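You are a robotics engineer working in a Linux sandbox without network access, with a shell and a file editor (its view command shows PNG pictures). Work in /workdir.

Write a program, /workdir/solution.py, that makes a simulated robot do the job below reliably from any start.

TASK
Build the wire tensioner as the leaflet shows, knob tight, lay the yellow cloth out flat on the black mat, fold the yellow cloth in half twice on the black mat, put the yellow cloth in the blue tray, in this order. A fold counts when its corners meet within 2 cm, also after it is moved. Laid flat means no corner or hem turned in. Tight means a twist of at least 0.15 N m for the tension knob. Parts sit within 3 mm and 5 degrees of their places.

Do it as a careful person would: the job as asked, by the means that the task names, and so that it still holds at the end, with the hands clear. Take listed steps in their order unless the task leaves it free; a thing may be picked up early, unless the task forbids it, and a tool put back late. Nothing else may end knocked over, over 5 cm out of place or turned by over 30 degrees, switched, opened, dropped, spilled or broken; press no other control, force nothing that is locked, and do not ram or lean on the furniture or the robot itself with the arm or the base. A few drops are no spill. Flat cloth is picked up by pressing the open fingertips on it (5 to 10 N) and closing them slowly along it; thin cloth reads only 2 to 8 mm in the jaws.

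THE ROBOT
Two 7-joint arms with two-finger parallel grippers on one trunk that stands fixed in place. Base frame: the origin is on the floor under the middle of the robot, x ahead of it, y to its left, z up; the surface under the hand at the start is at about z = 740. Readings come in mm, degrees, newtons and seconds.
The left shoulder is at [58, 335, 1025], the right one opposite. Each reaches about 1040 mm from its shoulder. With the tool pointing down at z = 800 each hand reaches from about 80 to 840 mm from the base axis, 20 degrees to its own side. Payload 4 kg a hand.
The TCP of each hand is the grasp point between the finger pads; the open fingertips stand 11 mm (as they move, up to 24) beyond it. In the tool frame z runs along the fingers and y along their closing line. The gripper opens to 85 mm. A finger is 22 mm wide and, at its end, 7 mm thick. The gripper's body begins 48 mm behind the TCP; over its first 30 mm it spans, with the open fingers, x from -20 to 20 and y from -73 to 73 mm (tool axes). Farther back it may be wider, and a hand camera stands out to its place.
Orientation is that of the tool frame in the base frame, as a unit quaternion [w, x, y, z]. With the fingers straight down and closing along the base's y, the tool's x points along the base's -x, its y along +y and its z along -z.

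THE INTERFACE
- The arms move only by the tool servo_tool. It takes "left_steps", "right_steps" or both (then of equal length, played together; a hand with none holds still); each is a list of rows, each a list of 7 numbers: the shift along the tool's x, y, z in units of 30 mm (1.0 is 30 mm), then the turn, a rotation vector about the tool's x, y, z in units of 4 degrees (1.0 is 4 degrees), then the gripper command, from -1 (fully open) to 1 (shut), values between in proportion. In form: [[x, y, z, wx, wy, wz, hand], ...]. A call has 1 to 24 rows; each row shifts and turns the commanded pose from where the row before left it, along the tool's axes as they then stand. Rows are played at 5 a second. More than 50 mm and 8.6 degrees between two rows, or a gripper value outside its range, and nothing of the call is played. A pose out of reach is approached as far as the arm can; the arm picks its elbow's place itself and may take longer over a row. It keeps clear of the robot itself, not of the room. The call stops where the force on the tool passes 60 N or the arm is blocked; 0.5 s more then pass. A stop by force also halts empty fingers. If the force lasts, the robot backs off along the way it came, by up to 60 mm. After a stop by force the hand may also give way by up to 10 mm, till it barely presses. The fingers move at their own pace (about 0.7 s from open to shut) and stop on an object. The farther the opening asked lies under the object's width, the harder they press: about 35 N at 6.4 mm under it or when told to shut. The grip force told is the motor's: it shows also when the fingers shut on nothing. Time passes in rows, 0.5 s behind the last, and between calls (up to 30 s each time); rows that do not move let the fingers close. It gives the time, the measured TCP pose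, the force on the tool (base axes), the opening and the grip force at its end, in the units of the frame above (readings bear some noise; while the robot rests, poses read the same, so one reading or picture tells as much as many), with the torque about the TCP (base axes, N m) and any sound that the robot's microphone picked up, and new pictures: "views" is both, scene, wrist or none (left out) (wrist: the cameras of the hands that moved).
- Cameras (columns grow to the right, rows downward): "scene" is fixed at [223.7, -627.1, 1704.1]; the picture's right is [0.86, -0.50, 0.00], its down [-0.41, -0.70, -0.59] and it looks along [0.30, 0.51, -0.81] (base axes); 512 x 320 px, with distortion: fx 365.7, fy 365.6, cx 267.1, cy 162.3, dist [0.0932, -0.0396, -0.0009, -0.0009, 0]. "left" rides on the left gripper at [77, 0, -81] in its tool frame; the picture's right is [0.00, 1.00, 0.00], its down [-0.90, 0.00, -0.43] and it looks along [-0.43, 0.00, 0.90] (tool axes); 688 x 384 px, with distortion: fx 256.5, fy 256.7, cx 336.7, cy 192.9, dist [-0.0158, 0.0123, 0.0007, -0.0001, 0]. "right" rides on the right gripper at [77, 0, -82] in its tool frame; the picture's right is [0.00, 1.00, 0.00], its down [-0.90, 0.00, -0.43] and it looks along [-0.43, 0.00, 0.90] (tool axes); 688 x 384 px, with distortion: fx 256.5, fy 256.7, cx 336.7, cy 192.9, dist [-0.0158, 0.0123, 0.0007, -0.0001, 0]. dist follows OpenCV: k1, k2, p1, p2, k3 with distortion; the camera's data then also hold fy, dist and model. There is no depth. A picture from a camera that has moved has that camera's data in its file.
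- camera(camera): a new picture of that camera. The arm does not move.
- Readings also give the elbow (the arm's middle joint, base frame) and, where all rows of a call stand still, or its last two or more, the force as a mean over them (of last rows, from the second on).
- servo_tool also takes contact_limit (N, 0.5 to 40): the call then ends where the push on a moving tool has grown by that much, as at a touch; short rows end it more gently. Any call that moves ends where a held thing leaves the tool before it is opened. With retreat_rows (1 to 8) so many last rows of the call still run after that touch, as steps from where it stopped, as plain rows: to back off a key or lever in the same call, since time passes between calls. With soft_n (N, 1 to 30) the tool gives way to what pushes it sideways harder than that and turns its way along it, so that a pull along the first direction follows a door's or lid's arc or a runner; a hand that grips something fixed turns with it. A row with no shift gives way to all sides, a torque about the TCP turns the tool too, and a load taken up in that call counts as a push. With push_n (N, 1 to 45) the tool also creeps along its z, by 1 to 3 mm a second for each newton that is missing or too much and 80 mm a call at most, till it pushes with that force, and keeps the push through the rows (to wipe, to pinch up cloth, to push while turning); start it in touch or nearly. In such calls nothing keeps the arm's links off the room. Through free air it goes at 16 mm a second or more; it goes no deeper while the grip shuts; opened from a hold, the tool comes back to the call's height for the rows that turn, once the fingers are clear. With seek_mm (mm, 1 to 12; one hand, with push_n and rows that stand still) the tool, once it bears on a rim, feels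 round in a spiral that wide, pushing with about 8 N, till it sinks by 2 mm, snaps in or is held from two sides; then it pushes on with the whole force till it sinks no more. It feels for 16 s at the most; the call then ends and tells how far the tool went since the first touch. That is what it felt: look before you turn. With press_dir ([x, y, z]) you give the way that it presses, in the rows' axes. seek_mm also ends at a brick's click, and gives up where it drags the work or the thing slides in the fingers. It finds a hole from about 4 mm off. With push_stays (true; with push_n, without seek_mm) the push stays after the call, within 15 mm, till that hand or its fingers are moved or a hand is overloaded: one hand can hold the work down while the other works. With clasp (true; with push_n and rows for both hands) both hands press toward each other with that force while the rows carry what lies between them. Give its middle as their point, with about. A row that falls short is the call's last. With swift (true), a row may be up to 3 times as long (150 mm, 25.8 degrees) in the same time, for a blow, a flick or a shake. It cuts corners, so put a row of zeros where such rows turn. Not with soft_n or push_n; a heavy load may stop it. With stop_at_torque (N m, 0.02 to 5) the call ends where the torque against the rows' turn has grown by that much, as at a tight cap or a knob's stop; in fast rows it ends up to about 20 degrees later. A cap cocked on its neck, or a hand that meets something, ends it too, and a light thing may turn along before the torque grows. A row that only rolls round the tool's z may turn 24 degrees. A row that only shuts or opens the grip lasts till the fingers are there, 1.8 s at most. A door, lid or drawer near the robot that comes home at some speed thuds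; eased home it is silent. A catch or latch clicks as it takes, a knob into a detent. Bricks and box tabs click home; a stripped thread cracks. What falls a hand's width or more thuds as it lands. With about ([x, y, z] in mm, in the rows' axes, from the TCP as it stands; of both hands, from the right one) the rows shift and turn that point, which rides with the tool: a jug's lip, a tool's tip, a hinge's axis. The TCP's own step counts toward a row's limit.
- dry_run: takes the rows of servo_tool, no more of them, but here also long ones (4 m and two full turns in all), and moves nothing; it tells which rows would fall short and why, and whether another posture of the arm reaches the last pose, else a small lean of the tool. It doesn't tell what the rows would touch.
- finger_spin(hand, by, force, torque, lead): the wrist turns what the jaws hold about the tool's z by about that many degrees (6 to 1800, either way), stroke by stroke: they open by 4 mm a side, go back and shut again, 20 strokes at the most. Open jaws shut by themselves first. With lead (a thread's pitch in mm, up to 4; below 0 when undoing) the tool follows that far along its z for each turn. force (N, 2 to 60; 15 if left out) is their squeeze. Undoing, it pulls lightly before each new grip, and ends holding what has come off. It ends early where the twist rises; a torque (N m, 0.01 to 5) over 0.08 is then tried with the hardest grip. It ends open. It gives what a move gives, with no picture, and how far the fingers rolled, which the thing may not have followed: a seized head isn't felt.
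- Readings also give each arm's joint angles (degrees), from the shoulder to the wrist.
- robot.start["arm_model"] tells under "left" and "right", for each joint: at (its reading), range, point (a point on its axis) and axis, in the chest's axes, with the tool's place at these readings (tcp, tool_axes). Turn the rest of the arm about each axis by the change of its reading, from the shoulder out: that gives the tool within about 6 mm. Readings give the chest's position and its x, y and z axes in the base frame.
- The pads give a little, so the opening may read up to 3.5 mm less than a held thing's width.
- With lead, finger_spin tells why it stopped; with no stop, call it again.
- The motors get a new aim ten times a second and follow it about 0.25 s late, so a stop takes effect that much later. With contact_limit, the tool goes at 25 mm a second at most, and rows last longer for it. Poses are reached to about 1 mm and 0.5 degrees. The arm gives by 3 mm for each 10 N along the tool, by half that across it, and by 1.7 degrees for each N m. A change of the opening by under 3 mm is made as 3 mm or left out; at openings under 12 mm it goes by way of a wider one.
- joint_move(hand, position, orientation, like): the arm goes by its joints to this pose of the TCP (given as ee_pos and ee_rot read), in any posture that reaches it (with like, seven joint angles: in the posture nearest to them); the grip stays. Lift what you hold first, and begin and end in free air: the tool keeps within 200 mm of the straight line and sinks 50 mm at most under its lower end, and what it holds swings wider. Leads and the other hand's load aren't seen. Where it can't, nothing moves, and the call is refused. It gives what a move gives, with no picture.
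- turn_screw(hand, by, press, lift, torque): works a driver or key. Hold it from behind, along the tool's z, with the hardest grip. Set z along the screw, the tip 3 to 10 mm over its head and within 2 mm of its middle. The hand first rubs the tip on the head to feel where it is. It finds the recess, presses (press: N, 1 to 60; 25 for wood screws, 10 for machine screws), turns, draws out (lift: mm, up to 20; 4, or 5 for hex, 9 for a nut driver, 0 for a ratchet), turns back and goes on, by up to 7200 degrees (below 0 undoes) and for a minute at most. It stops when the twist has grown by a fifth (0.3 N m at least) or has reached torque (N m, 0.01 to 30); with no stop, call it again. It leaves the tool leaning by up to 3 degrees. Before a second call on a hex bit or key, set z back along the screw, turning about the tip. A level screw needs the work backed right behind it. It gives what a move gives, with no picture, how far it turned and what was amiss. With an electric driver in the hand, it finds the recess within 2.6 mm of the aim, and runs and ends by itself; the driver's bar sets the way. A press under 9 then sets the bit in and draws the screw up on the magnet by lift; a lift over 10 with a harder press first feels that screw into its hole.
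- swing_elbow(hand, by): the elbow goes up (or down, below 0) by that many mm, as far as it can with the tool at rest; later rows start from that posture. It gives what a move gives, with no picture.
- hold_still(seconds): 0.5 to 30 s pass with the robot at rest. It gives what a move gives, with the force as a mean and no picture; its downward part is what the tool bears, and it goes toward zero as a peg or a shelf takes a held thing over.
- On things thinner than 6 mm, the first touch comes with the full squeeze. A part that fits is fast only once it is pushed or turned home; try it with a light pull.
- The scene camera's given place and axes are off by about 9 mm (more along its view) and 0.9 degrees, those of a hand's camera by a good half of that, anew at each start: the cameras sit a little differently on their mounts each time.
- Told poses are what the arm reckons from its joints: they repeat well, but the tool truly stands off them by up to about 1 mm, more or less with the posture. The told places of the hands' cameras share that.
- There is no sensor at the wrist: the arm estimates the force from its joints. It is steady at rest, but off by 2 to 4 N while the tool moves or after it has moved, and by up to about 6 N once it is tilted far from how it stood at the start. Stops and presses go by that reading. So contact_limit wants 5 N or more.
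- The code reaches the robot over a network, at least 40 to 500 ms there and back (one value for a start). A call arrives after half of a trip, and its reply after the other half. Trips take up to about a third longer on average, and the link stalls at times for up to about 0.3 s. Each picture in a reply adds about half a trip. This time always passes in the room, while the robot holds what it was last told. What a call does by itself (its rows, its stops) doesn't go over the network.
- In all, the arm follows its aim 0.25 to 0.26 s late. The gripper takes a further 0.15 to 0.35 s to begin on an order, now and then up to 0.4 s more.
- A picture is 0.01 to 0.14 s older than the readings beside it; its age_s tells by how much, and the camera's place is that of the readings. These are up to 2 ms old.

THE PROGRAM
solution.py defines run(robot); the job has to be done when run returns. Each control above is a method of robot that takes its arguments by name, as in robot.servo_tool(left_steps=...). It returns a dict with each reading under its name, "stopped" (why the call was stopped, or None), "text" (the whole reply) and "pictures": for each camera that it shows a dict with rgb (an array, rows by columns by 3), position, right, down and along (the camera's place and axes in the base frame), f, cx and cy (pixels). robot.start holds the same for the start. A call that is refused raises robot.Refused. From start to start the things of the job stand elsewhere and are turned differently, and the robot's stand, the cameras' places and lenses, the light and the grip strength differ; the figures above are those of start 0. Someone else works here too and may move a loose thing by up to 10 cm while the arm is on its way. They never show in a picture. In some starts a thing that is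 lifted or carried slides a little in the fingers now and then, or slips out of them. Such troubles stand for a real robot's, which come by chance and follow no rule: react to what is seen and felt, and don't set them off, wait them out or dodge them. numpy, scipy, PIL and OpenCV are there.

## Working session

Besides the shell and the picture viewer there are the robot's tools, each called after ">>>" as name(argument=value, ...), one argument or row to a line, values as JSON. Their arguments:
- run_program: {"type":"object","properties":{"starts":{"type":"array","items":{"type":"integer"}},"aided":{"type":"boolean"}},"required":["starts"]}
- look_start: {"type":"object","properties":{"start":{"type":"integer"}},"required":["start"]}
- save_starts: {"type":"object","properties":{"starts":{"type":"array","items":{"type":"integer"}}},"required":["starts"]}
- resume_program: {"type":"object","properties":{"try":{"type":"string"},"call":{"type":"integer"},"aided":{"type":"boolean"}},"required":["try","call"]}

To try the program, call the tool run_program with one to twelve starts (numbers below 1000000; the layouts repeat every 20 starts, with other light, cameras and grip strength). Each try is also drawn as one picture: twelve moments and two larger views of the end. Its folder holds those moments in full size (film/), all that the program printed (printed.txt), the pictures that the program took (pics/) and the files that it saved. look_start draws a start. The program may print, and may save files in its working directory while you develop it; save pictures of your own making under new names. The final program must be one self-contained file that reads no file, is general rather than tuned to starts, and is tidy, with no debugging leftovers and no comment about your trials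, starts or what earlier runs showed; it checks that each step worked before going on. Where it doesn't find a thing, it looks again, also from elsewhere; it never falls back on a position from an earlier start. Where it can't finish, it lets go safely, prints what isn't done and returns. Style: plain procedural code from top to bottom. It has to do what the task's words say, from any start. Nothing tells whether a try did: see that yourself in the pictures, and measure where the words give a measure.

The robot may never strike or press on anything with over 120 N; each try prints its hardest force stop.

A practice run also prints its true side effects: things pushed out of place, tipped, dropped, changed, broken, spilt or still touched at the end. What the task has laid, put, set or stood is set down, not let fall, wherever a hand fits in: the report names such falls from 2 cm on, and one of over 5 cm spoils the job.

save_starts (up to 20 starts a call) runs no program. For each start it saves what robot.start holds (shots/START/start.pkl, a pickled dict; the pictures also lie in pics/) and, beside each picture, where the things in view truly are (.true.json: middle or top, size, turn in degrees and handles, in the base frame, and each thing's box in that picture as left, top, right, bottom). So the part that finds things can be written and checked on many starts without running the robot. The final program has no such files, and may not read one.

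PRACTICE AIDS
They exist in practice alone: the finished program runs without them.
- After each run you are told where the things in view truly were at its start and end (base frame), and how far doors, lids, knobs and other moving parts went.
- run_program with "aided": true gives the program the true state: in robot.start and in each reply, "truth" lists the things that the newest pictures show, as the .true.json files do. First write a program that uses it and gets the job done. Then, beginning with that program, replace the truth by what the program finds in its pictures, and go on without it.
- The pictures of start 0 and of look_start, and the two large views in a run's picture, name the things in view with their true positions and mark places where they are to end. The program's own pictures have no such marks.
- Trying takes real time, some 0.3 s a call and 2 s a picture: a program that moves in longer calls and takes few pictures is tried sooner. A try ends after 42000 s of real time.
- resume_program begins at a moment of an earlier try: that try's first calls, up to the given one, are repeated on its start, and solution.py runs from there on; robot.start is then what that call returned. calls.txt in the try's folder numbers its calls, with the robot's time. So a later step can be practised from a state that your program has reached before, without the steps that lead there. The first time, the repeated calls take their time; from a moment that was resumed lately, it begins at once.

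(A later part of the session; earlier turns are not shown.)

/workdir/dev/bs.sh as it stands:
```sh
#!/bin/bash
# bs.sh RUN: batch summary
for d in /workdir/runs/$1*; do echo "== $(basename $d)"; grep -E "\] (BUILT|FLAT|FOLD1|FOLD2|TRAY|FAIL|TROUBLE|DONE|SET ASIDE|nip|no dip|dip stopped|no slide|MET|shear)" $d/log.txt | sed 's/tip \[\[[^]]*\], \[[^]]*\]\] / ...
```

```bash
cd /workdir/dev; ls; ./bs.sh 104 2>&1 | cut -c1-260
```

```text
bs.sh
c1.py
c10.py
c11.py
c12.py
c13.py
c14.py
c15.py
c16.py
c17.py
c18.py
c19.py
c2.py
c20.py
c21.py
c22.py
c23.py
c24.py
c25.py
c26.py
c27.py
c28.py
c29.py
c3.py
c30.py
c31.py
c32.py
c33.py
c34.py
c35.py
c36.py
c37.py
c38.py
c39.py
c4.py
c40.py
c41.py
c42.py
c43.py
c5.py
c6.py
c7.py
c8.py
c9.py
cl.py
cr.py
cu.py
cz.py
dbg.py
e1.py
e2.py
e3.py
e4.py
e5.py
e6.py
e7.py
e8.py
e9.py
ear.py
ed.py
endpics.py
er.py
f2pics.py
first.py
full.py
fv.py
go.sh
grip.py
ih.py
last.sh
layouts.pkl
lg.sh
lib0.py
lq.sh
mk.sh
mont.py
mv.py
oc.py
off.py
old
outl.pkl
p1_core.py
p2_survey.py
p3_parts.py
p4_tensioner.py
p5_cloth.py
p6_handling.py
p7_fold.py
p8_job.py
pk.py
rep.py
room.py
sh.py
shd.py
sm.py
st.py
state.py
state_packets.py
stg.py
stg2.py
stk.py
strip.py
t1.py
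t_cloth.py
t_parts.py
tr.py
trays.py
tv.py
v.py
vw.py
vw2.py
zc.py
zk.py
zs.py
== 104_start87
[434|680|s62] BUILT
[584|1068|s78] FLAT
[584|1068|s78] shear 6.1 3 4.5 
[595|1084|s80] shear -3.1 8 -4.4 
[606|1099|s82] shear -8.8 11 -11.1 
[638|1152|s84] FOLD1 [612, -87, 743] [[1, -2, 3], [-20, -341, 2], [-22, -340, 0]] max 342 
[692|1275|s96] FOLD2 [608, -64, 743] [[-1, -4, 1], [-8, 7, 3], [-6, -3, 5]] max 14 
[704|1283|s99] MET 14
[772|1439|s112] TRAY [476, 321, 749] [[-1, -4, 3], [1, 15, -4], [0, 13, -2]] max 20 
[781|1447|s115] MET 20
[1013|1960|s137] FLAT
[1013|1960|s137] shear -4.2 3 -5.5 
[1043|2017|s139] FOLD1 [608, -85, 743] [[5, 9, 1], [-16, -328, 8], [-19, -332, 0]] max 341 
[1098|2150|s151] FOLD2 [597, -78, 743] [[4, 9, 1], [3, 3, 3], [0, 1, 8]] max 11 
[1111|2159|s154] MET 11
[1179|2297|s167] TRAY [456, 330, 745] [[5, 0, 2], [7, -5, 3], [0, -9, 12]] max 15 
[1187|2303|s170] MET 15
[1188|2304|s170] TROUBLE the cloth's corners did not stay together
[1193|2306|s170] DONE ['fold the cloth twice', 'put the cloth in the tray']
== 104_start89
[233|259|s54] SET ASIDE thrust collar
[442|738|s70] BUILT
[609|1130|s88] FLAT
[609|1130|s88] shear 8.7 3 6.7 
[620|1144|s90] shear -8.3 8 -10.4 
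[650|1194|s92] FOLD1 [598, -182, 743] [[1, -3, 1], [-15, -340, 9], [-15, -338, 0]] max 340 
[708|1347|s104] FOLD2 [582, -153, 743] [[-1, -2, 2], [-5, 15, 0], [-6, 5, 5]] max 18 
[719|1355|s107] MET 18
[785|1525|s120] TRAY [460, 244, 745] [[-5, 3, 2], [33, 135, 0], [32, 123, 1]] max 139 
[1058|2131|s144] FLAT
[1058|2131|s144] shear -14.3 3 -15.1 
[1069|2148|s146] shear -7.9 8 -10.5 
[1096|2195|s148] FOLD1 [596, -179, 743] [[-6, -31, 0], [31, -339, 1], [31, -323, 1]] max 340 
[1154|2352|s160] FOLD2 [592, -138, 743] [[-2, -10, 0], [4, 3, 12], [-9, 2, 7]] max 19 
[1165|2359|s163] MET 19
[1232|2485|s176] TRAY [322, 249, 746] [[-3, -2, -1], [11, 5, -1], [-1, 20, 5]] max 23 
[1245|2495|s179] MET 23
[1247|2495|s179] TROUBLE the cloth's corners did not stay together
[1254|2499|s179] DONE ['fold the cloth twice', 'put the cloth in the tray']
== 104_start90
[425|710|s62] BUILT
[702|1295|s88] FLAT
[702|1295|s88] shear 5.2 3 5.2 
[717|1314|s90] shear -8.7 8 -9.8 
[751|1391|s92] FOLD1 [593, -27, 743] [[5, 7, 2], [-20, -332, 6], [-24, -336, 3]] max 345 
[808|1574|s104] FOLD2 [586, -11, 743] [[5, 6, 2], [5, 10, 2], [1, 12, 3]] max 13 
[820|1584|s107] MET 13
[889|1724|s120] TRAY [418, 460, 745] [[77, -57, 0], [83, -48, 0], [80, -51, 2]] max 96 
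[1119|2152|s150] nip 2.0
[1288|2433|s176] nip 2.0
[1394|2607|s190] nip 1.3
[1424|2646|s198] FLAT
[1424|2646|s198] shear -6.7 3 -7.5 
[1459|2710|s200] FOLD1 [590, -23, 743] [[6, 3, 1], [-19, -328, 1], [-20, -335, 0]] max 338 
[1517|2826|s212] FOLD2 [586, -13, 743] [[5, 2, 2], [4, -10, 3], [6, -11, 5]] max 13 
[1529|2835|s215] MET 13
[1596|2963|s228] TRAY [437, 371, 745] [[4, -1, 2], [4, -8, 2], [2, -15, 4]] max 16 
[1604|2970|s231] MET 16
[1606|2971|s231] TROUBLE the cloth's corners did not stay together
[1610|2972|s231] DONE ['fold the cloth twice', 'put the cloth in the tray']
== 104_start91
[463|708|s65] BUILT
[633|1134|s83] FLAT
[633|1134|s83] shear -1.5 3 -2.8 
[649|1150|s85] shear -6.0 8 -7.7 
[679|1210|s87] FOLD1 [596, -72, 743] [[4, 10, 1], [-21, -330, 6], [-27, -333, 6]] max 345 
[738|1362|s99] FOLD2 [588, -50, 743] [[5, 10, 1], [7, 15, 3], [4, 8, 5]] max 17 
[752|1372|s102] MET 17
[825|1553|s115] TRAY [351, 409, 745] [[53, -17, 0], [60, -14, 2], [55, -19, 3]] max 61 
[1164|2209|s145] nip 0.0
[1194|2262|s146] nip 1.7
[1240|2321|s156] FLAT
[1240|2321|s156] shear 13.5 3 22.0 
[1254|2340|s158] shear -7.5 8 1.9 
[1266|2354|s160] shear -6.1 11 1.4 
[1278|2370|s162] shear -4.9 0 4.3 
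[1280|2370|s162] TROUBLE the cloth's corners did not stay together
[1286|2373|s162] DONE ['fold the cloth twice', 'put the cloth in the tray']
== 104_start92
[181|164|s43] SET ASIDE felt pad
[266|266|s60] SET ASIDE buffer sleeve
[516|756|s80] BUILT
[659|1098|s96] FLAT
[659|1098|s96] shear 6.5 3 5.7 
[670|1114|s98] shear -7.8 8 -11.3 
[706|1185|s100] FOLD1 [596, -86, 743] [[2, -6, 0], [-16, -339, 16], [-13, -339, 0]] max 339 
[761|1327|s112] FOLD2 [594, -70, 743] [[0, -4, 2], [-1, 12, 0], [-6, -8, 21]] max 29 
[774|1337|s115] MET 29
[1018|1895|s133] nip 2.0
[1051|1934|s139] nip 0.0
[1102|2032|s140] nip 3.2
[1188|2194|s148] nip 2.0
[1312|2404|s164] FLAT
[1312|2404|s164] shear 10.4 3 9.2 
[1324|2421|s166] shear -2.2 8 -3.6 
[1336|2437|s168] shear -8.5 11 -8.0 
[1370|2496|s170] FOLD1 [596, -84, 746] [[4, -6, 1], [-13, -341, 3], [-14, -338, -2]] max 341 
[1430|2628|s182] FOLD2 [593, -65, 744] [[4, -6, 3], [-2, 9, 4], [-6, -5, 10]] max 16 
[1442|2637|s185] MET 16
[1512|2767|s198] TRAY [392, 336, 754] [[-2, -4, 1], [3, 18, -3], [-6, 12, 10]] max 22 
[1520|2774|s201] MET 22
[1522|2775|s201] TROUBLE the cloth's corners did not stay together
[1526|2777|s201] DONE ['fold the cloth twice', 'put the cloth in the tray']
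== 104_start93
[460|739|s62] BUILT
[612|1066|s78] nip 3.6
[653|1148|s79] nip 3.6
[771|1361|s97] FLAT
[771|1361|s97] shear 11.0 3 14.7 
[787|1385|s99] shear -10.6 8 -6.8 
[817|1472|s101] FOLD1 [598, -62, 743] [[0, 1, 7], [23, -338, 2], [19, -337, 0]] max 340 
[873|1655|s113] FOLD2 [600, -31, 743] [[-1, 1, 9], [-3, 12, 4], [-6, -9, 26]] max 30 
[885|1664|s116] MET 30
[1098|2089|s134] FLAT
[1098|2089|s134] shear -13.6 3 -11.8 
[1110|2105|s136] shear -6.4 8 -4.1 
[1156|2181|s138] FOLD1 [593, -63, 743] [[8, 8, 1], [-12, -332, 5], [-15, -337, 0]] max 345 
[1215|2321|s150] FOLD2 [591, -42, 743] [[7, 6, 1], [6, 3, 3], [6, 5, 11]] max 14 
[1227|2330|s153] MET 14
[1299|2463|s166] TRAY [323, 375, 745] [[6, -2, 2], [6, 4, 2], [2, 3, 10]] max 11 
[1314|2474|s169] MET 11
[1316|2474|s169] TROUBLE the cloth's corners did not stay together
[1320|2477|s169] DONE ['fold the cloth twice', 'put the cloth in the tray']
== 104_start94
[114|105|s30] SET ASIDE felt pad
[444|742|s67] BUILT
[639|1211|s85] nip 0.0
[665|1251|s86] nip 1.2
[709|1308|s96] FLAT
[709|1308|s96] shear 6.4 3 7.4 
[720|1327|s98] shear -7.9 8 -8.0 
[751|1403|s100] FOLD1 [612, -164, 743] [[1, -4, 2], [-13, -341, 1], [-17, -341, 0]] max 342 
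[809|1591|s112] FOLD2 [609, -155, 743] [[-1, -3, 2], [-1, 13, 4], [-8, -30, 32]] max 52 
[820|1600|s115] MET 52
[1166|2337|s139] nip 2.4
[1209|2431|s140] nip 1.6
[1270|2527|s148] nip 0.0
[1304|2587|s149] nip 2.0
[1364|2686|s159] FLAT
[1364|2686|s159] shear 12.5 3 10.9 
[1379|2703|s161] shear -12.1 8 -13.8 
[1403|2742|s163] FOLD1 [612, -165, 743] [[1, 1, 1], [17, -336, 6], [12, -336, 1]] max 338 
[1460|2883|s175] FOLD2 [616, -131, 743] [[2, 0, 1], [-5, -7, 5], [-8, -8, 9]] max 16 
[1472|2891|s178] MET 16
[1539|3014|s191] TRAY [489, 298, 745] [[4, 1, 0], [-2, 1, 15], [-9, -2, 16]] max 21 
[1547|3020|s194] MET 21
[1548|3021|s194] TROUBLE the cloth's corners did not stay together
[1552|3023|s194] DONE ['fold the cloth twice', 'put the cloth in the tray']
== 104_start95
[231|230|s48] SET ASIDE buffer sleeve
[524|820|s67] BUILT
[774|1349|s95] nip 1.9
[822|1428|s101] nip 0.0
[855|1511|s102] nip 2.4
[890|1557|s108] nip 1.9
[991|1732|s118] nip 1.7
[1023|1774|s124] FLAT
[1023|1774|s124] shear 6.4 3 6.7 
[1036|1791|s126] shear -10.2 8 -9.6 
[1072|1852|s128] FOLD1 [599, -130, 743] [[-1, -2, 2], [20, -340, 2], [20, -338, 0]] max 341 
[1138|2041|s140] FOLD2 [604, -87, 743] [[-2, 0, 3], [-2, -29, 45], [-9, -35, 45]] max 58 
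[1151|2052|s143] MET 57
[1761|3245|s181] nip 1.9
[1830|3363|s187] TROUBLE the cloth does not lie flat
[1838|3376|s187] DONE ['lay the cloth out flat', 'fold the cloth twice', 'put the cloth in the tray']
== 104_start96
[454|852|s63] BUILT
[600|1173|s77] nip 2.5
[647|1257|s78] nip 2.5
[694|1324|s86] nip 4.0
[753|1467|s87] nip 1.9
[836|1652|s95] nip 3.7
[877|1731|s96] nip 3.1
[943|1844|s104] nip 3.7
[996|1937|s105] nip 5.3
[1106|2152|s115] nip 0.0
[1145|2228|s116] nip 2.8
[1169|2260|s116] nip 1.9
[1236|2367|s124] nip 3.7
[1269|2420|s125] nip 2.8
[1297|2449|s131] nip 1.9
[1357|2548|s139] nip 1.9
[1439|2709|s147] TROUBLE the cloth does not lie flat
[1451|2725|s147] DONE ['lay the cloth out flat', 'fold the cloth twice', 'put the cloth in the tray']
== 104_start97
[157|144|s36] SET ASIDE felt pad
[462|748|s67] BUILT
[584|977|s83] nip 0.0
[609|1033|s84] nip 0.0
[639|1063|s90] nip 1.6
[688|1116|s96] nip 1.2
[755|1216|s104] nip 0.0
[782|1258|s105] nip 1.6
[816|1294|s111] nip 2.0
[848|1334|s117] nip 0.0
[877|1398|s118] nip 2.4
[936|1532|s126] nip 0.0
[972|1597|s127] nip 1.6
[991|1626|s127] nip 0.0
[1029|1677|s134] nip 2.4
[1057|1731|s135] nip 0.0
[1108|1822|s145] FLAT
[1108|1822|s145] shear 5.5 3 0.9 
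[1123|1840|s147] shear -4.3 8 -6.6 
[1138|1858|s149] shear -8.5 11 -11.0 
[1168|1909|s151] FOLD1 [598, -133, 749] [[-3, -6, 0], [23, -338, -6], [28, -339, -5]] max 340 
[1226|2067|s163] FOLD2 [600, -84, 749] [[-4, -4, -1], [-15, 1, 17], [-7, 1, 2]] max 23 
[1238|2075|s166] MET 23
[1306|2215|s179] TRAY [315, 279, 747] [[-4, 0, 0], [-8, 11, 10], [3, 29, -2]] max 30 
[1632|2809|s203] nip 0.8
[1709|2917|s215] nip 2.0
[1740|2950|s221] nip 0.0
[1780|3012|s222] nip 0.0
[1799|3030|s222] nip 0.0
[1825|3073|s223] nip 1.2
[1922|3226|s233] nip 1.2
[1960|3273|s241] FLAT
[1960|3273|s241] shear 11.2 3 11.3 
[1976|3290|s243] shear -8.0 8 -8.9 
[2004|3341|s245] FOLD1 [597, -128, 744] [[0, 0, 2], [24, -337, 0], [18, -337, -1]] max 338 
[2063|3485|s257] FOLD2 [597, -88, 744] [[1, 0, 2], [-1, -12, 2], [-5, -14, 9]] max 17 
[2075|3493|s260] MET 17
[2146|3634|s273] TRAY [312, 281, 748] [[3, -1, 2], [-1, -8, 2], [-7, -11, 6]] max 14 
[2158|3643|s276] MET 14
[2160|3644|s276] TROUBLE the cloth's corners did not stay together
[2164|3646|s276] DONE ['fold the cloth twice', 'put the cloth in the tray']
== 104_start98
[138|124|s30] SET ASIDE felt pad
[503|820|s67] BUILT
[648|1165|s83] FLAT
[648|1165|s83] shear -3.6 3 -1.3 
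[679|1220|s85] FOLD1 [600, -35, 743] [[1, 0, 3], [25, -334, 2], [23, -337, 0]] max 338 
[740|1394|s97] FOLD2 [600, 1, 743] [[1, 0, 4], [4, -3, 5], [11, -8, 16]] max 21 
[757|1408|s100] MET 21
[827|1588|s113] TRAY [364, 417, 745] [[0, -1, 2], [7, 2, 3], [13, -9, 3]] max 16 
[835|1597|s116] MET 16
[1028|1964|s137] FLAT
[1028|1964|s137] shear -8.5 3 -7.2 
[1071|2029|s139] FOLD1 [593, -32, 743] [[4, 9, 1], [-23, -329, 1], [-27, -336, 0]] max 347 
[1131|2170|s151] FOLD2 [589, -15, 743] [[4, 8, 5], [-12, 1, 6], [-11, 1, 9]] max 18 
[1144|2180|s154] MET 18
[1214|2311|s167] TRAY [365, 413, 745] [[5, 6, 5], [-11, 1, 6], [-12, -2, 9]] max 19 
[1224|2319|s170] MET 19
[1226|2320|s170] TROUBLE the cloth's corners did not stay together
[1230|2323|s170] DONE ['fold the cloth twice', 'put the cloth in the tray']
== 104_start99
[447|717|s62] BUILT
[739|1439|s90] FLAT
[739|1439|s90] shear -7.4 3 -6.1 
[778|1541|s92] FOLD1 [598, -132, 743] [[2, 9, 1], [-18, -329, 3], [-23, -328, 1]] max 339 
[845|1705|s104] FOLD2 [593, -113, 743] [[3, 8, 1], [1, 10, 2], [1, 7, 4]] max 10 
[858|1714|s107] MET 10
[929|1855|s120] TRAY [344, 295, 745] [[8, 4, 1], [8, 11, 0], [6, 10, 2]] max 14 
[1210|2393|s147] FLAT
[1210|2393|s147] shear 10.1 3 10.1 
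[1226|2411|s149] shear -11.7 8 -12.0 
[1257|2465|s151] FOLD1 [597, -142, 746] [[1, 1, 2], [-21, -336, 1], [-22, -338, 1]] max 340 
[1318|2608|s163] FOLD2 [591, -126, 746] [[1, -1, 2], [0, -7, 3], [-5, -9, 10]] max 14 
[1331|2617|s166] MET 14
[1405|2761|s179] TRAY [328, 288, 751] [[-3, -5, 4], [2, 7, -6], [-3, 0, 4]] max 16 
[1420|2773|s182] MET 16
[1422|2774|s182] TROUBLE the cloth's corners did not stay together
[1427|2777|s182] DONE ['fold the cloth twice', 'put the cloth in the tray']
```

```bash
cd /workdir/dev; cat p7*.py; cat p8*.py
```

```text
# ---------------------------------------------------------------- folding the cloth

STRIP_TURN, SHEAR = 10.0, -6.5
FACE_LEAN = 44.0
LAND = (36.5, 35.0)


def slide_off(hands, way):
    """Open the tilted jaws, the lower fingers staying where they are, and draw them back from the cloth."""
    steps = {}
    for hand in hands:
        upward = float(np.sign(axes_of(arm[hand]["pose"])[:2, 1] @ -way))
        rows = [(upward * 4, 0, 10), (upward * 4, 0, 18), (upward * 4, 0, 26)] + [(0, 0, 26)] * 2 + [(0, -8, 26)] * 8
        steps[hand + "_steps"] = [[0.0, y / 30, z / 30, 0.0, 0.0, 0.0, grip_for(gap)] for y, z, gap in rows]
        arm[hand]["grip"] = grip_for(26)
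    note(bot.servo_tool(**steps))


def corners_to_fold(outline):
    """The flat cloth's corners, named as they will lie once its long sides run from right to left."""
    return np.roll(corners_of(outline), int(full_sides(outline)[0] == LONG_SIDE), 0)


def shear_of(corners):
    """How far the far hem lies to the left of the near one."""
    return (corners[1:3].mean(0) - corners[[0, 3]].mean(0)) @ unit(corners[2:].sum(0) - corners[:2].sum(0))


def square_up(outline):
    """Stretch the flat cloth along a diagonal till it has the slight shear with which its layers will meet. Returns its outline.

    Some of the stretch springs back at once, and some when the cloth is lifted."""
    aim = SHEAR - 0.4 * max(shear_of(corners_to_fold(outline)), 0)
    for spring in (3, 8, 11):
        corners = corners_to_fold(outline)
        excess = shear_of(corners) - aim
        log("shear", round(shear_of(corners), 1), round(spring, 1), round(tshear(), 1), *flatness())
        if -4 < excess < 3:
            break
        ends = sorted(corners[[3, 1]] if excess > 0 else corners[[2, 0]], key=lambda end: -end[1])
        outward = unit(ends[0] - ends[1])
        press_and_draw({hand: end - 20 * SIDE[hand] * outward for hand, end in zip(HANDS, ends)},
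                       {hand: min(0.65 * abs(excess) + spring, 22) * SIDE[hand] * outward for hand in HANDS}, 12)
        outline = look_at_mat()
        tlog("VIEW")
        if outline is None:
            break
    else: log("shear", round(shear_of(corners_to_fold(outline)), 1), 0, round(tshear(), 1), *flatness())
    return outline


def first_fold(outline):
    """Pinch up the middles of the short hems and trail the doubled cloth down, its crease toward the robot."""
    corners = corners_to_fold(outline)
    middles = {"left": corners[2:].mean(0), "right": corners[:2].mean(0)}
    across = unit(middles["left"] - middles["right"])
    along = heading(bearing(across) - 90)
    pinches = {hand: dict(pinch_from(middle - 10 * SIDE[hand] * across - PINCH_GAP / 2 * along, along, 0.5),
                          yaw=90 * SIDE[hand] + bearing(along)) for hand, middle in middles.items()}
    if not pinch_up(pinches):
        return False
    _, half, _, yaws = held_pair()
    way, hanging, (mat_x, mat_y) = heading(180 + STRIP_TURN), SHORT_SIDE / 2 - 17, world["mat"]["middle"]
    right_end = min(max(mat_y - 190, world["foot"]["middle"][1] + 120), mat_y + 185 - LONG_SIDE)
    end = np.array([max(440, mat_x - 140), right_end + LONG_SIDE / 2])
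    stations = [pair_poses(end - back * way, half + 4, STRIP_TURN, height, yaws, height < 50, lean_toward(way, -tilt))
                for back, height, tilt in ((hanging + 30, hanging - 12, 12), (65, 45, 25), (30, 16, 25), (0, 5, 25))]
    if not lift_pair(end - (hanging + 100) * way, STRIP_TURN, hanging + 18, 4):
        return False
    tsee("hang")
    if not carry(stations, 22):
        return False
    slide_off(HANDS, way)
    return True


def free_corner(near, outward):
    """Look from outside at the left end of the doubled cloth. Returns its far corner, or None."""
    arm["left"]["grip"] = -1.0
    travel("left", viewing_pose(near + 110 * outward, world["table"] + 270, bearing(outward), 45), over_stud(), step=48, within=15)
    outline = cloth_in([shoot("left")], near, 150)
    return None if outline is None else outline[np.argmax(outline @ heading(bearing(outward) - 45))]


def slide_to_corner(corner, top, far):
    """Put the left hand's open jaws over the hem that rises from a corner to its top, slide down it and shut them near the corner.

    Returns whether they hold both layers."""
    inward, yaw = heading(bearing(far) - 90), bearing(far) + 180
    foot = with_z(corner, world["mat_z"] + 3)
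    hem, fingers = unit(top - foot), unit([*inward, -1 / np.tan(np.radians(FACE_LEAN))])
    closing = unit(np.cross(hem, fingers))
    axes = np.column_stack([np.cross(closing, fingers), closing, fingers])

    def on_hem(gap, depth=28):
        return pose_from(foot + 53 / hem[2] * hem - 12 * closing + (depth - tip_reach(gap)) * fingers, axes, yaw)

    def at_corner(gap):
        return finger_pose(corner - 22 * far + 24 * inward, 8, gap, yaw, lean_toward(inward, FACE_LEAN), -inward)

    arm["left"]["grip"] = grip_for(70)
    if not (go("left", on_hem(70, -65), on_hem(70, -30)) and go("left", on_hem(70), step=8)):
        log("under missed", on_hem(70), arm["left"]["pose"], arm["left"]["joints"])
        return False
    tlayers("under", "left")
    work_jaws("left", on_hem, [70, 60, 50, 40, 30, 30])
    if not go("left", at_corner(30), step=6):
        log("slide missed", at_corner(30), arm["left"]["pose"], arm["left"]["joints"])
        return False
    tlayers("slid", "left")
    work_jaws("left", at_corner, [30, 20, 10, 0, 0, 0])
    tlayers("shut", "left")
    return 1.55 < arm["left"]["gap"] < 12


def take_corner(free, creased):
    """Raise the crease's left end with the right hand, so that the left hand can take the free corner by its faces.

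    Returns whether it holds both layers there. If not, both hands have let go."""
    far = unit(free - creased)
    inward, yaw = heading(bearing(far) - 90), bearing(far) - 90
    spot, shift = creased + 12 * inward + 22 * far, 23 * far + 22 * inward
    raised = tip_pose("right", spot + shift, 105, yaw, lean=lean_toward(far, 22) + lean_toward(inward, -20))
    park("left")
    held = take_folded_edge("right", spot, far, yaw, 44, 2)
    if held and carry([{"right": raised}], 12) and arm["right"]["gap"] > 1.3:
        corner = free_corner(free - 30 * far - 20 * inward, -inward)
        tlayers("raised", None)
        if corner is not None and distance(corner, free) < 80:
            if slide_to_corner(corner, with_z(creased + shift + 22 * far, world["mat_z"] + 105), far):
                return True
            slide_off(["left"], -inward)
            park("left")
    if held:
        go("right", tip_pose("right", spot - 11 * far, 12, yaw), step=12)
    set_jaws({"right": 44})
    return False


def corner_below(near, far, way):
    """The lower layers' far corner, as the left camera sees it past the fingers that hold the upper ones."""
    yellow, _, places = yellow_in(shoot("left"), near, 50, world["mat_z"] + 2)
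    points = places[largest(opened(yellow, 1) & ((places - fingertips("left")) @ way > 15) & (within_rectangle(places, world["mat"]) > -8))]
    log("below", near, len(points) and points[np.argmax(points @ (far + way))])
    return points[np.argmax(points @ (far + way))] if len(points) > 100 else near


def second_fold(outline):
    """Turn the left half of the doubled cloth over onto the right half, corner on corner. Returns whether it got there."""
    corners = corners_of(outline)
    if not take_corner(corners[2], corners[3]):
        return False
    corner, far, span = corners[1], unit(corners[1] - corners[0]), distance(*corners[1:3]) - 40
    way, yaw = heading(bearing(far) - 90), bearing(far) + 180

    def over(back, height, lean):
        return tip_pose("left", corner - LAND[0] * far - (LAND[1] + back) * way, height, yaw, lean=lean_toward(way, lean))

    def both_over(back, height, lean, apart):
        return {"left": over(back, height, lean),
                "right": tip_pose("right", corner - (LAND[0] + apart) * far - (LAND[1] + back - 5) * way, height + 5 + 0.5 * lean,
                                  yaw - 270, lean=lean_toward(way, -20) + lean_toward(far, 9 + 0.3 * lean))}

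    arc = ((0.85, 65, 25, 85), (0.68, 88, 15, 85), (0.42, 100, 5, 88), (0.22, 65, 0, 94), (0.08, 28, 0, 104))
    if not carry([both_over(share * span, *rest_of_it) for share, *rest_of_it in arc], 15, ["left"]):
        return False
    corner = corner_below(corner, far, way)
    carry([both_over(0.08 * span, *arc[-1][1:])], 8, ["left"])
    tlayers("both", "right")
    set_jaws({"right": 35})
    go("right", at_height("right", arm["right"]["pose"][2] + 60))
    park("right")
    corner = corner_below(corner, far, way)
    tlayers("over", None)
    landed = over(0, 9, -12)
    if not carry([{"left": over(5, 20, -8)}, {"left": landed}], 10):
        return False
    place, lean = fingertips("left"), landed[4:]
    world["lower corner"] = corner_below(corner, far, way)
    tlayers("lean", None)
    work_jaws("left", lambda gap: finger_pose(place, 0.2 * gap, gap, yaw, lean, -way), [0, 10, 20, 30, 30])
    tlayers("opened", "left")
    go("left", *(finger_pose(place + on * way, height, 30, yaw, lean, -way) for on, height in ((20, 27), (25, 70))), step=10)
    return True


def is_folded(outline, sides, play):
    """Whether the outline is a rectangle of this depth and width, so that no layer stands out from the others."""
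    if outline is None:
        return False
    excess = sides_of(outline) - np.tile(sides, 2)
    log("folded?", excess, round(area_of(outline) / np.prod(sides), 3), round(deepest_dent(outline), 1), corners_show(outline, 9))
    return np.all(np.abs(excess) < np.tile(play, 2)) and 0.86 < area_of(outline) / np.prod(sides) < 1.2


def is_strip(outline):
    return is_folded(outline, (150, 340), (12, 18))


def is_packet(outline):
    return is_folded(outline, (160, 160), (32, 32))


def corner_views(hand, corner, outward):
    """Three close pictures of a corner: one from straight above, and one aslant from outside each of its hems."""
    middle, side = middle_yaw(hand, corner), heading(bearing(outward) + 90)
    yaw, tall, pictures = middle + wrap(bearing(-outward) - middle), foot_obstacles()[1] + [(world["leaflet"], -35)], []
    arm[hand]["grip"] = 1.0
    for offset in (12 * outward, 95 * outward + 85 * side, 95 * outward - 85 * side):
        spots = [corner + share * offset - CAMERA_OFFSET * outward for share in (1, 0.85, 0.7, 0.5, 0.3, 0)]
        spot = next((xy for xy in spots if room_for_hand(xy, yaw, 0, [], tall) > 12), spots[-1])
        travel(hand, pose_at(spot, world["table"] + 68, yaw), over_stud(), step=48)
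        pictures.append(shoot(hand))
    return pictures


def corners_meet(hand, outline, which):
    corners = corners_of(outline)
    park(HANDS[hand == "left"])
    corner_views(hand, corners[which], outward_at(corners, which))
    log("MET", apart()["max"])
    return which == 1 and apart()["max"] <= 23


# ---------------------------------------------------------------- putting the cloth in the tray

TRAY_SIDES, TRAY_RIM = np.array([220.0, 240.0]), 25.0
OVERHANG = 33.0


def tray_in(picture, centre, half):
    """The blue tray's rim in this picture, or None."""
    rgb, valid, origin = top_view(picture, centre, half, world["table"] + TRAY_RIM, 2.0)
    red, _, blue = np.moveaxis(np.log(blur(rgb, 0.8) + 4), -1, 0)
    wooden = valid & (red - blue > 0.2)
    if not wooden.any():
        return None
    labels, count = ndimage.label(closed(opened(valid & (blue - red > np.median((blue - red)[wooden]) + 0.78), 1), 5))
    for label in range(1, count + 1):
        tray = rectangle_of(labels == label, origin, 2.0)
        if np.abs(np.sort(tray["sides"]) - TRAY_SIDES).max() < 25:
            return tray
    return None


def find_tray():
    """Look over the table for the blue tray, and then at it from straight above. Returns it and that picture."""
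    arm["left"]["grip"] = -1.0
    for spot in ((-70, 370), (60, 480), (-140, 500), (60, 280), (0, 600)):
        xy = world["mat"]["middle"] + spot
        for _ in range(3):
            travel("left", viewing_pose(xy + (0, 70), world["table"] + 400, 90, 20), over_stud(), step=48, within=15)
            picture = shoot("left")
            tray = tray_in(picture, xy, 360)
            log("tray", tray)
            if tray is None:
                break
            if distance(tray["middle"], xy) < 50:
                return tray, picture
            xy = tray["middle"]
    raise Trouble("the blue tray was not found")


def look_down_on(xy):
    """A picture from the left camera, from straight above a place near the table's edge."""
    arm["left"]["grip"] = -1.0
    travel("left", viewing_pose(xy, world["table"] + 280, 60, 15), over_stud(), step=48, within=15)
    return shoot("left")


def find_edge():
    """The spot on the table's near edge, in front of the mat, at which the left hand has room to lean along that edge."""
    mat = world["mat"]
    ahead, left = heading(mat["yaw"]), heading(mat["yaw"] + 90)
    spot = mat["middle"] - mat["sides"][0] / 2 * ahead + min(15, 50 - mat["middle"][1]) * left
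    picture = look_down_on(spot - 60 * left)
    places = spot - np.arange(6, 120, 0.5)[:, None, None] * ahead - np.arange(0, 120, 2)[:, None] * left
    red, _, blue = np.median(sample(np.float32(picture["rgb"]), project(picture, with_z(places, world["table"]))), axis=1).T
    beyond = red - blue < 0.6 * np.median((red - blue)[:20])
    log("edge", places[np.argmax(beyond), 0], (red - blue)[:80:6].round())
    if beyond[:20].any() or not beyond.any():
        raise Trouble("the table's edge was not found")
    edge = places[np.argmax(beyond), 0]
    world["rims"] = np.vstack([world["rims"], edge + np.arange(-300, 300, 5)[:, None] * left])
    return edge


def slide_to_edge(outline, which, edge):
    """Press the fingertips on the folded cloth near one of its corners and slide it till that corner juts out over the table's edge."""
    corners, ahead = corners_of(outline), heading(world["mat"]["yaw"])
    hem = bearing(corners[which] - corners[which - 1])
    axes = np.array([heading(hem), heading(hem - 90)])
    corner = (outline[np.linalg.norm(outline - corners[which], axis=1) < 25] @ axes.T).max(0) @ axes
    turn = wrap(world["mat"]["yaw"] - 95 - hem)
    spot, goal = corner + 81 * heading(hem + 130), edge - OVERHANG * ahead + 81 * heading(hem + turn + 130)
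    press = fit_hand("left", {"at": spot, "line": hem, "gap": 50}, turn, goal + 70 * ahead)
    if press and hover({"left": press}, 40):
        lower("left", tip_pose("left", spot, -4, press["yaw"], level=True), 5, 7)
        first = arm["left"]["pose"]
        last = pose_at(goal, first[2], first[3] + turn)
        follow({"left": [first] * 3 + [pose_at(0.2 * spot + 0.8 * goal, *last[2:4]), last]}, 18, push_n=6)
        DBG["far"] += turn; DBG["holder"] = "left"; tlayers("slid", "left")
    else: log("no slide", press)


def take_overhang(corner, edge):
    """Dip the lower finger beside the table's edge, bring it up under the corner that juts out and shut the jaws on its faces."""
    ahead, left, yaw = heading(world["mat"]["yaw"]), heading(world["mat"]["yaw"] + 90), world["mat"]["yaw"] + 180
    hem = edge - 17.5 * ahead + ((corner - edge) @ left) * left

    def under(depth, height, gap=70):
        return finger_pose(hem + depth * left, height, gap, yaw, lean_toward(left, FACE_LEAN), -left)

    arm["left"]["grip"] = grip_for(70)
    if not travel("left", under(-18, 25), over_stud(), step=48):
        log("no dip", arm["left"]["pose"], arm["left"]["joints"])
        return False
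    if lower("left", under(-18, -36), 5, 14) and miss("left", under(-18, -36)) > 12:
        log("dip stopped", arm["left"]["pose"], arm["left"]["force"])
        return False
    tlayers("down", "left")
    go("left", under(24, -36), step=6)
    tlayers("under", "left")
    go("left", under(33, 6), step=5)
    tlayers("up", "left")
    work_jaws("left", lambda gap: under(33, 6, gap), [70, 60, 50, 40, 30, 20, 10, 0, 0, 0])
    tlayers("shut", "left")
    return arm["left"]["gap"] > 2


def lay_in_tray(tray):
    """Let the folded cloth hang from its four corners and trail it down across the tray's floor. Returns whether it got there."""
    start, here, diagonal = fingertips("left"), arm["left"]["pose"], heading(world["mat"]["yaw"] + 40)
    lifting = [(start + on * diagonal, height) for on, height in ((15, 50), (65, 150), (110, 235))] + [(tray["middle"] + (50, -310), 235)]
    if not carry([{"left": tip_pose("left", xy, height, here[3], lean=here[4:])} for xy, height in lifting], 18):
        return False
    seen = tray_in(shoot("left"), tray["middle"], 300)
    log("tray again", seen); tlayers("hang", None)
    if seen and distance(seen["middle"] + (0, 7), tray["middle"]) > 16:
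        tray = dict(seen, middle=seen["middle"] + (0, 7))
    way, yaw, inward = heading(tray["yaw"] - 122), tray["yaw"] + 195, heading(tray["yaw"] + 105)
    end = tray["middle"] + 63 * heading(tray["yaw"] - 139)
    laying = [tip_pose("left", end - back * way, height, yaw, lean=lean_toward(inward, lean))
              for back, height, lean in ((160, 235, 55), (140, 172, 52), (70, 88, 46), (20, 30, 40), (0, 4, 37))]
    if not carry([{"left": pose} for pose in laying], 20):
        return False
    tlayers("laid", "left")
    work_jaws("left", lambda gap: finger_pose(end, 0, gap, yaw, laying[-1][4:], -inward), [0, 8, 16, 24, 24])
    tlayers("opened", "left")
    go("left", arm["left"]["pose"] + [*(60 * heading(tray["yaw"] - 138)), 3, 0, 0, 0], step=6)
    tlayers("off", "left")
    return True


def put_in_tray(outline):
    """Take the folded cloth by its free corners at the table's edge and lay it in the tray. Returns whether it got there."""
    park("right")
    tray, edge = find_tray()[0], find_edge()
    slide_to_edge(outline, 1, edge)
    for _ in range(3):
        outline = cloth_in([look_down_on(edge)], edge, 260)
        tlayers("over", None)
        if outline is None or distance(corners_of(outline)[0], edge) > 120:
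            break
        corner = corners_of(outline)[0]
        log("corner", corner - edge)
        if ((outline - edge) @ heading(world["mat"]["yaw"])).min() > 0:
            slide_to_edge(outline, 0, edge)
        elif take_overhang(corner, edge):
            return lay_in_tray(tray)
        else:
            slide_off(["left"], heading(world["mat"]["yaw"] - 90))
    return False


# ---------------------------------------------------------------- the job

ATTEMPTS = 10


def after(step, outline):
    """Do a step on the cloth and set down what is still held if it fails. Returns the cloth's outline on the mat."""
    if not step(outline):
        log("FAIL", step.__name__)
        let_go()
    return look_at_mat()


def fold_twice(outline):
    """Fold the flat cloth twice. Returns its outline, or None if a fold has come out badly."""
    outline = square_up(outline)
    if outline is None or area_of(outline) < 0.9 * LONG_SIDE * SHORT_SIDE:
        return None
    outline = after(first_fold, outline)
    peek("FOLD1", outline)
    for _ in range(3):
        if not is_strip(outline):
            break
        outline = after(second_fold, outline)
        peek("FOLD2", outline)
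        if is_packet(outline) and corners_meet("right", outline, 1):
            return outline
    return None


def lies_in_tray():
    """Whether the cloth lies folded on the tray's floor."""
    tray, picture = find_tray()
    outline = cloth_in([picture], tray["middle"], 200, 4)
    peek("TRAY", outline)
    log("inside", outline is not None and round(within_rectangle(outline, tray).min()))
    return is_packet(outline) and within_rectangle(outline, tray).min() > 0 and corners_meet("left", outline, 0)


def do_job(left_to_do):
    """Do the steps in their order, and keep the list of those that are not done."""
    survey()
    build_tensioner()
    del left_to_do[0]
    log("BUILT")
    fetch_cloth()
    cloth_steps = list(left_to_do)
    for _ in range(ATTEMPTS):
        left_to_do[:] = cloth_steps
        outline = lay_flat()
        log("FLAT")
        del left_to_do[0]
        outline = fold_twice(outline)
        if outline is not None and put_in_tray(outline) and lies_in_tray():
            left_to_do.clear()
            return
        let_go()
    raise Trouble("the cloth's corners did not stay together")


def run(robot):
    global bot
    bot = robot
    begin(robot)
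    note(robot.start)
    note_cameras(robot.start)
    left_to_do = ["build the tensioner", "lay the cloth out flat", "fold the cloth twice", "put the cloth in the tray"]
    try:
        do_job(left_to_do)
    except (Trouble, robot.Refused) as reason:
        print("Not done: %s (%s)." % (", ".join(left_to_do), reason))
        log("TROUBLE", reason)
        let_go()
    for hand in HANDS:
        park(hand)
    log("DONE", left_to_do)
```

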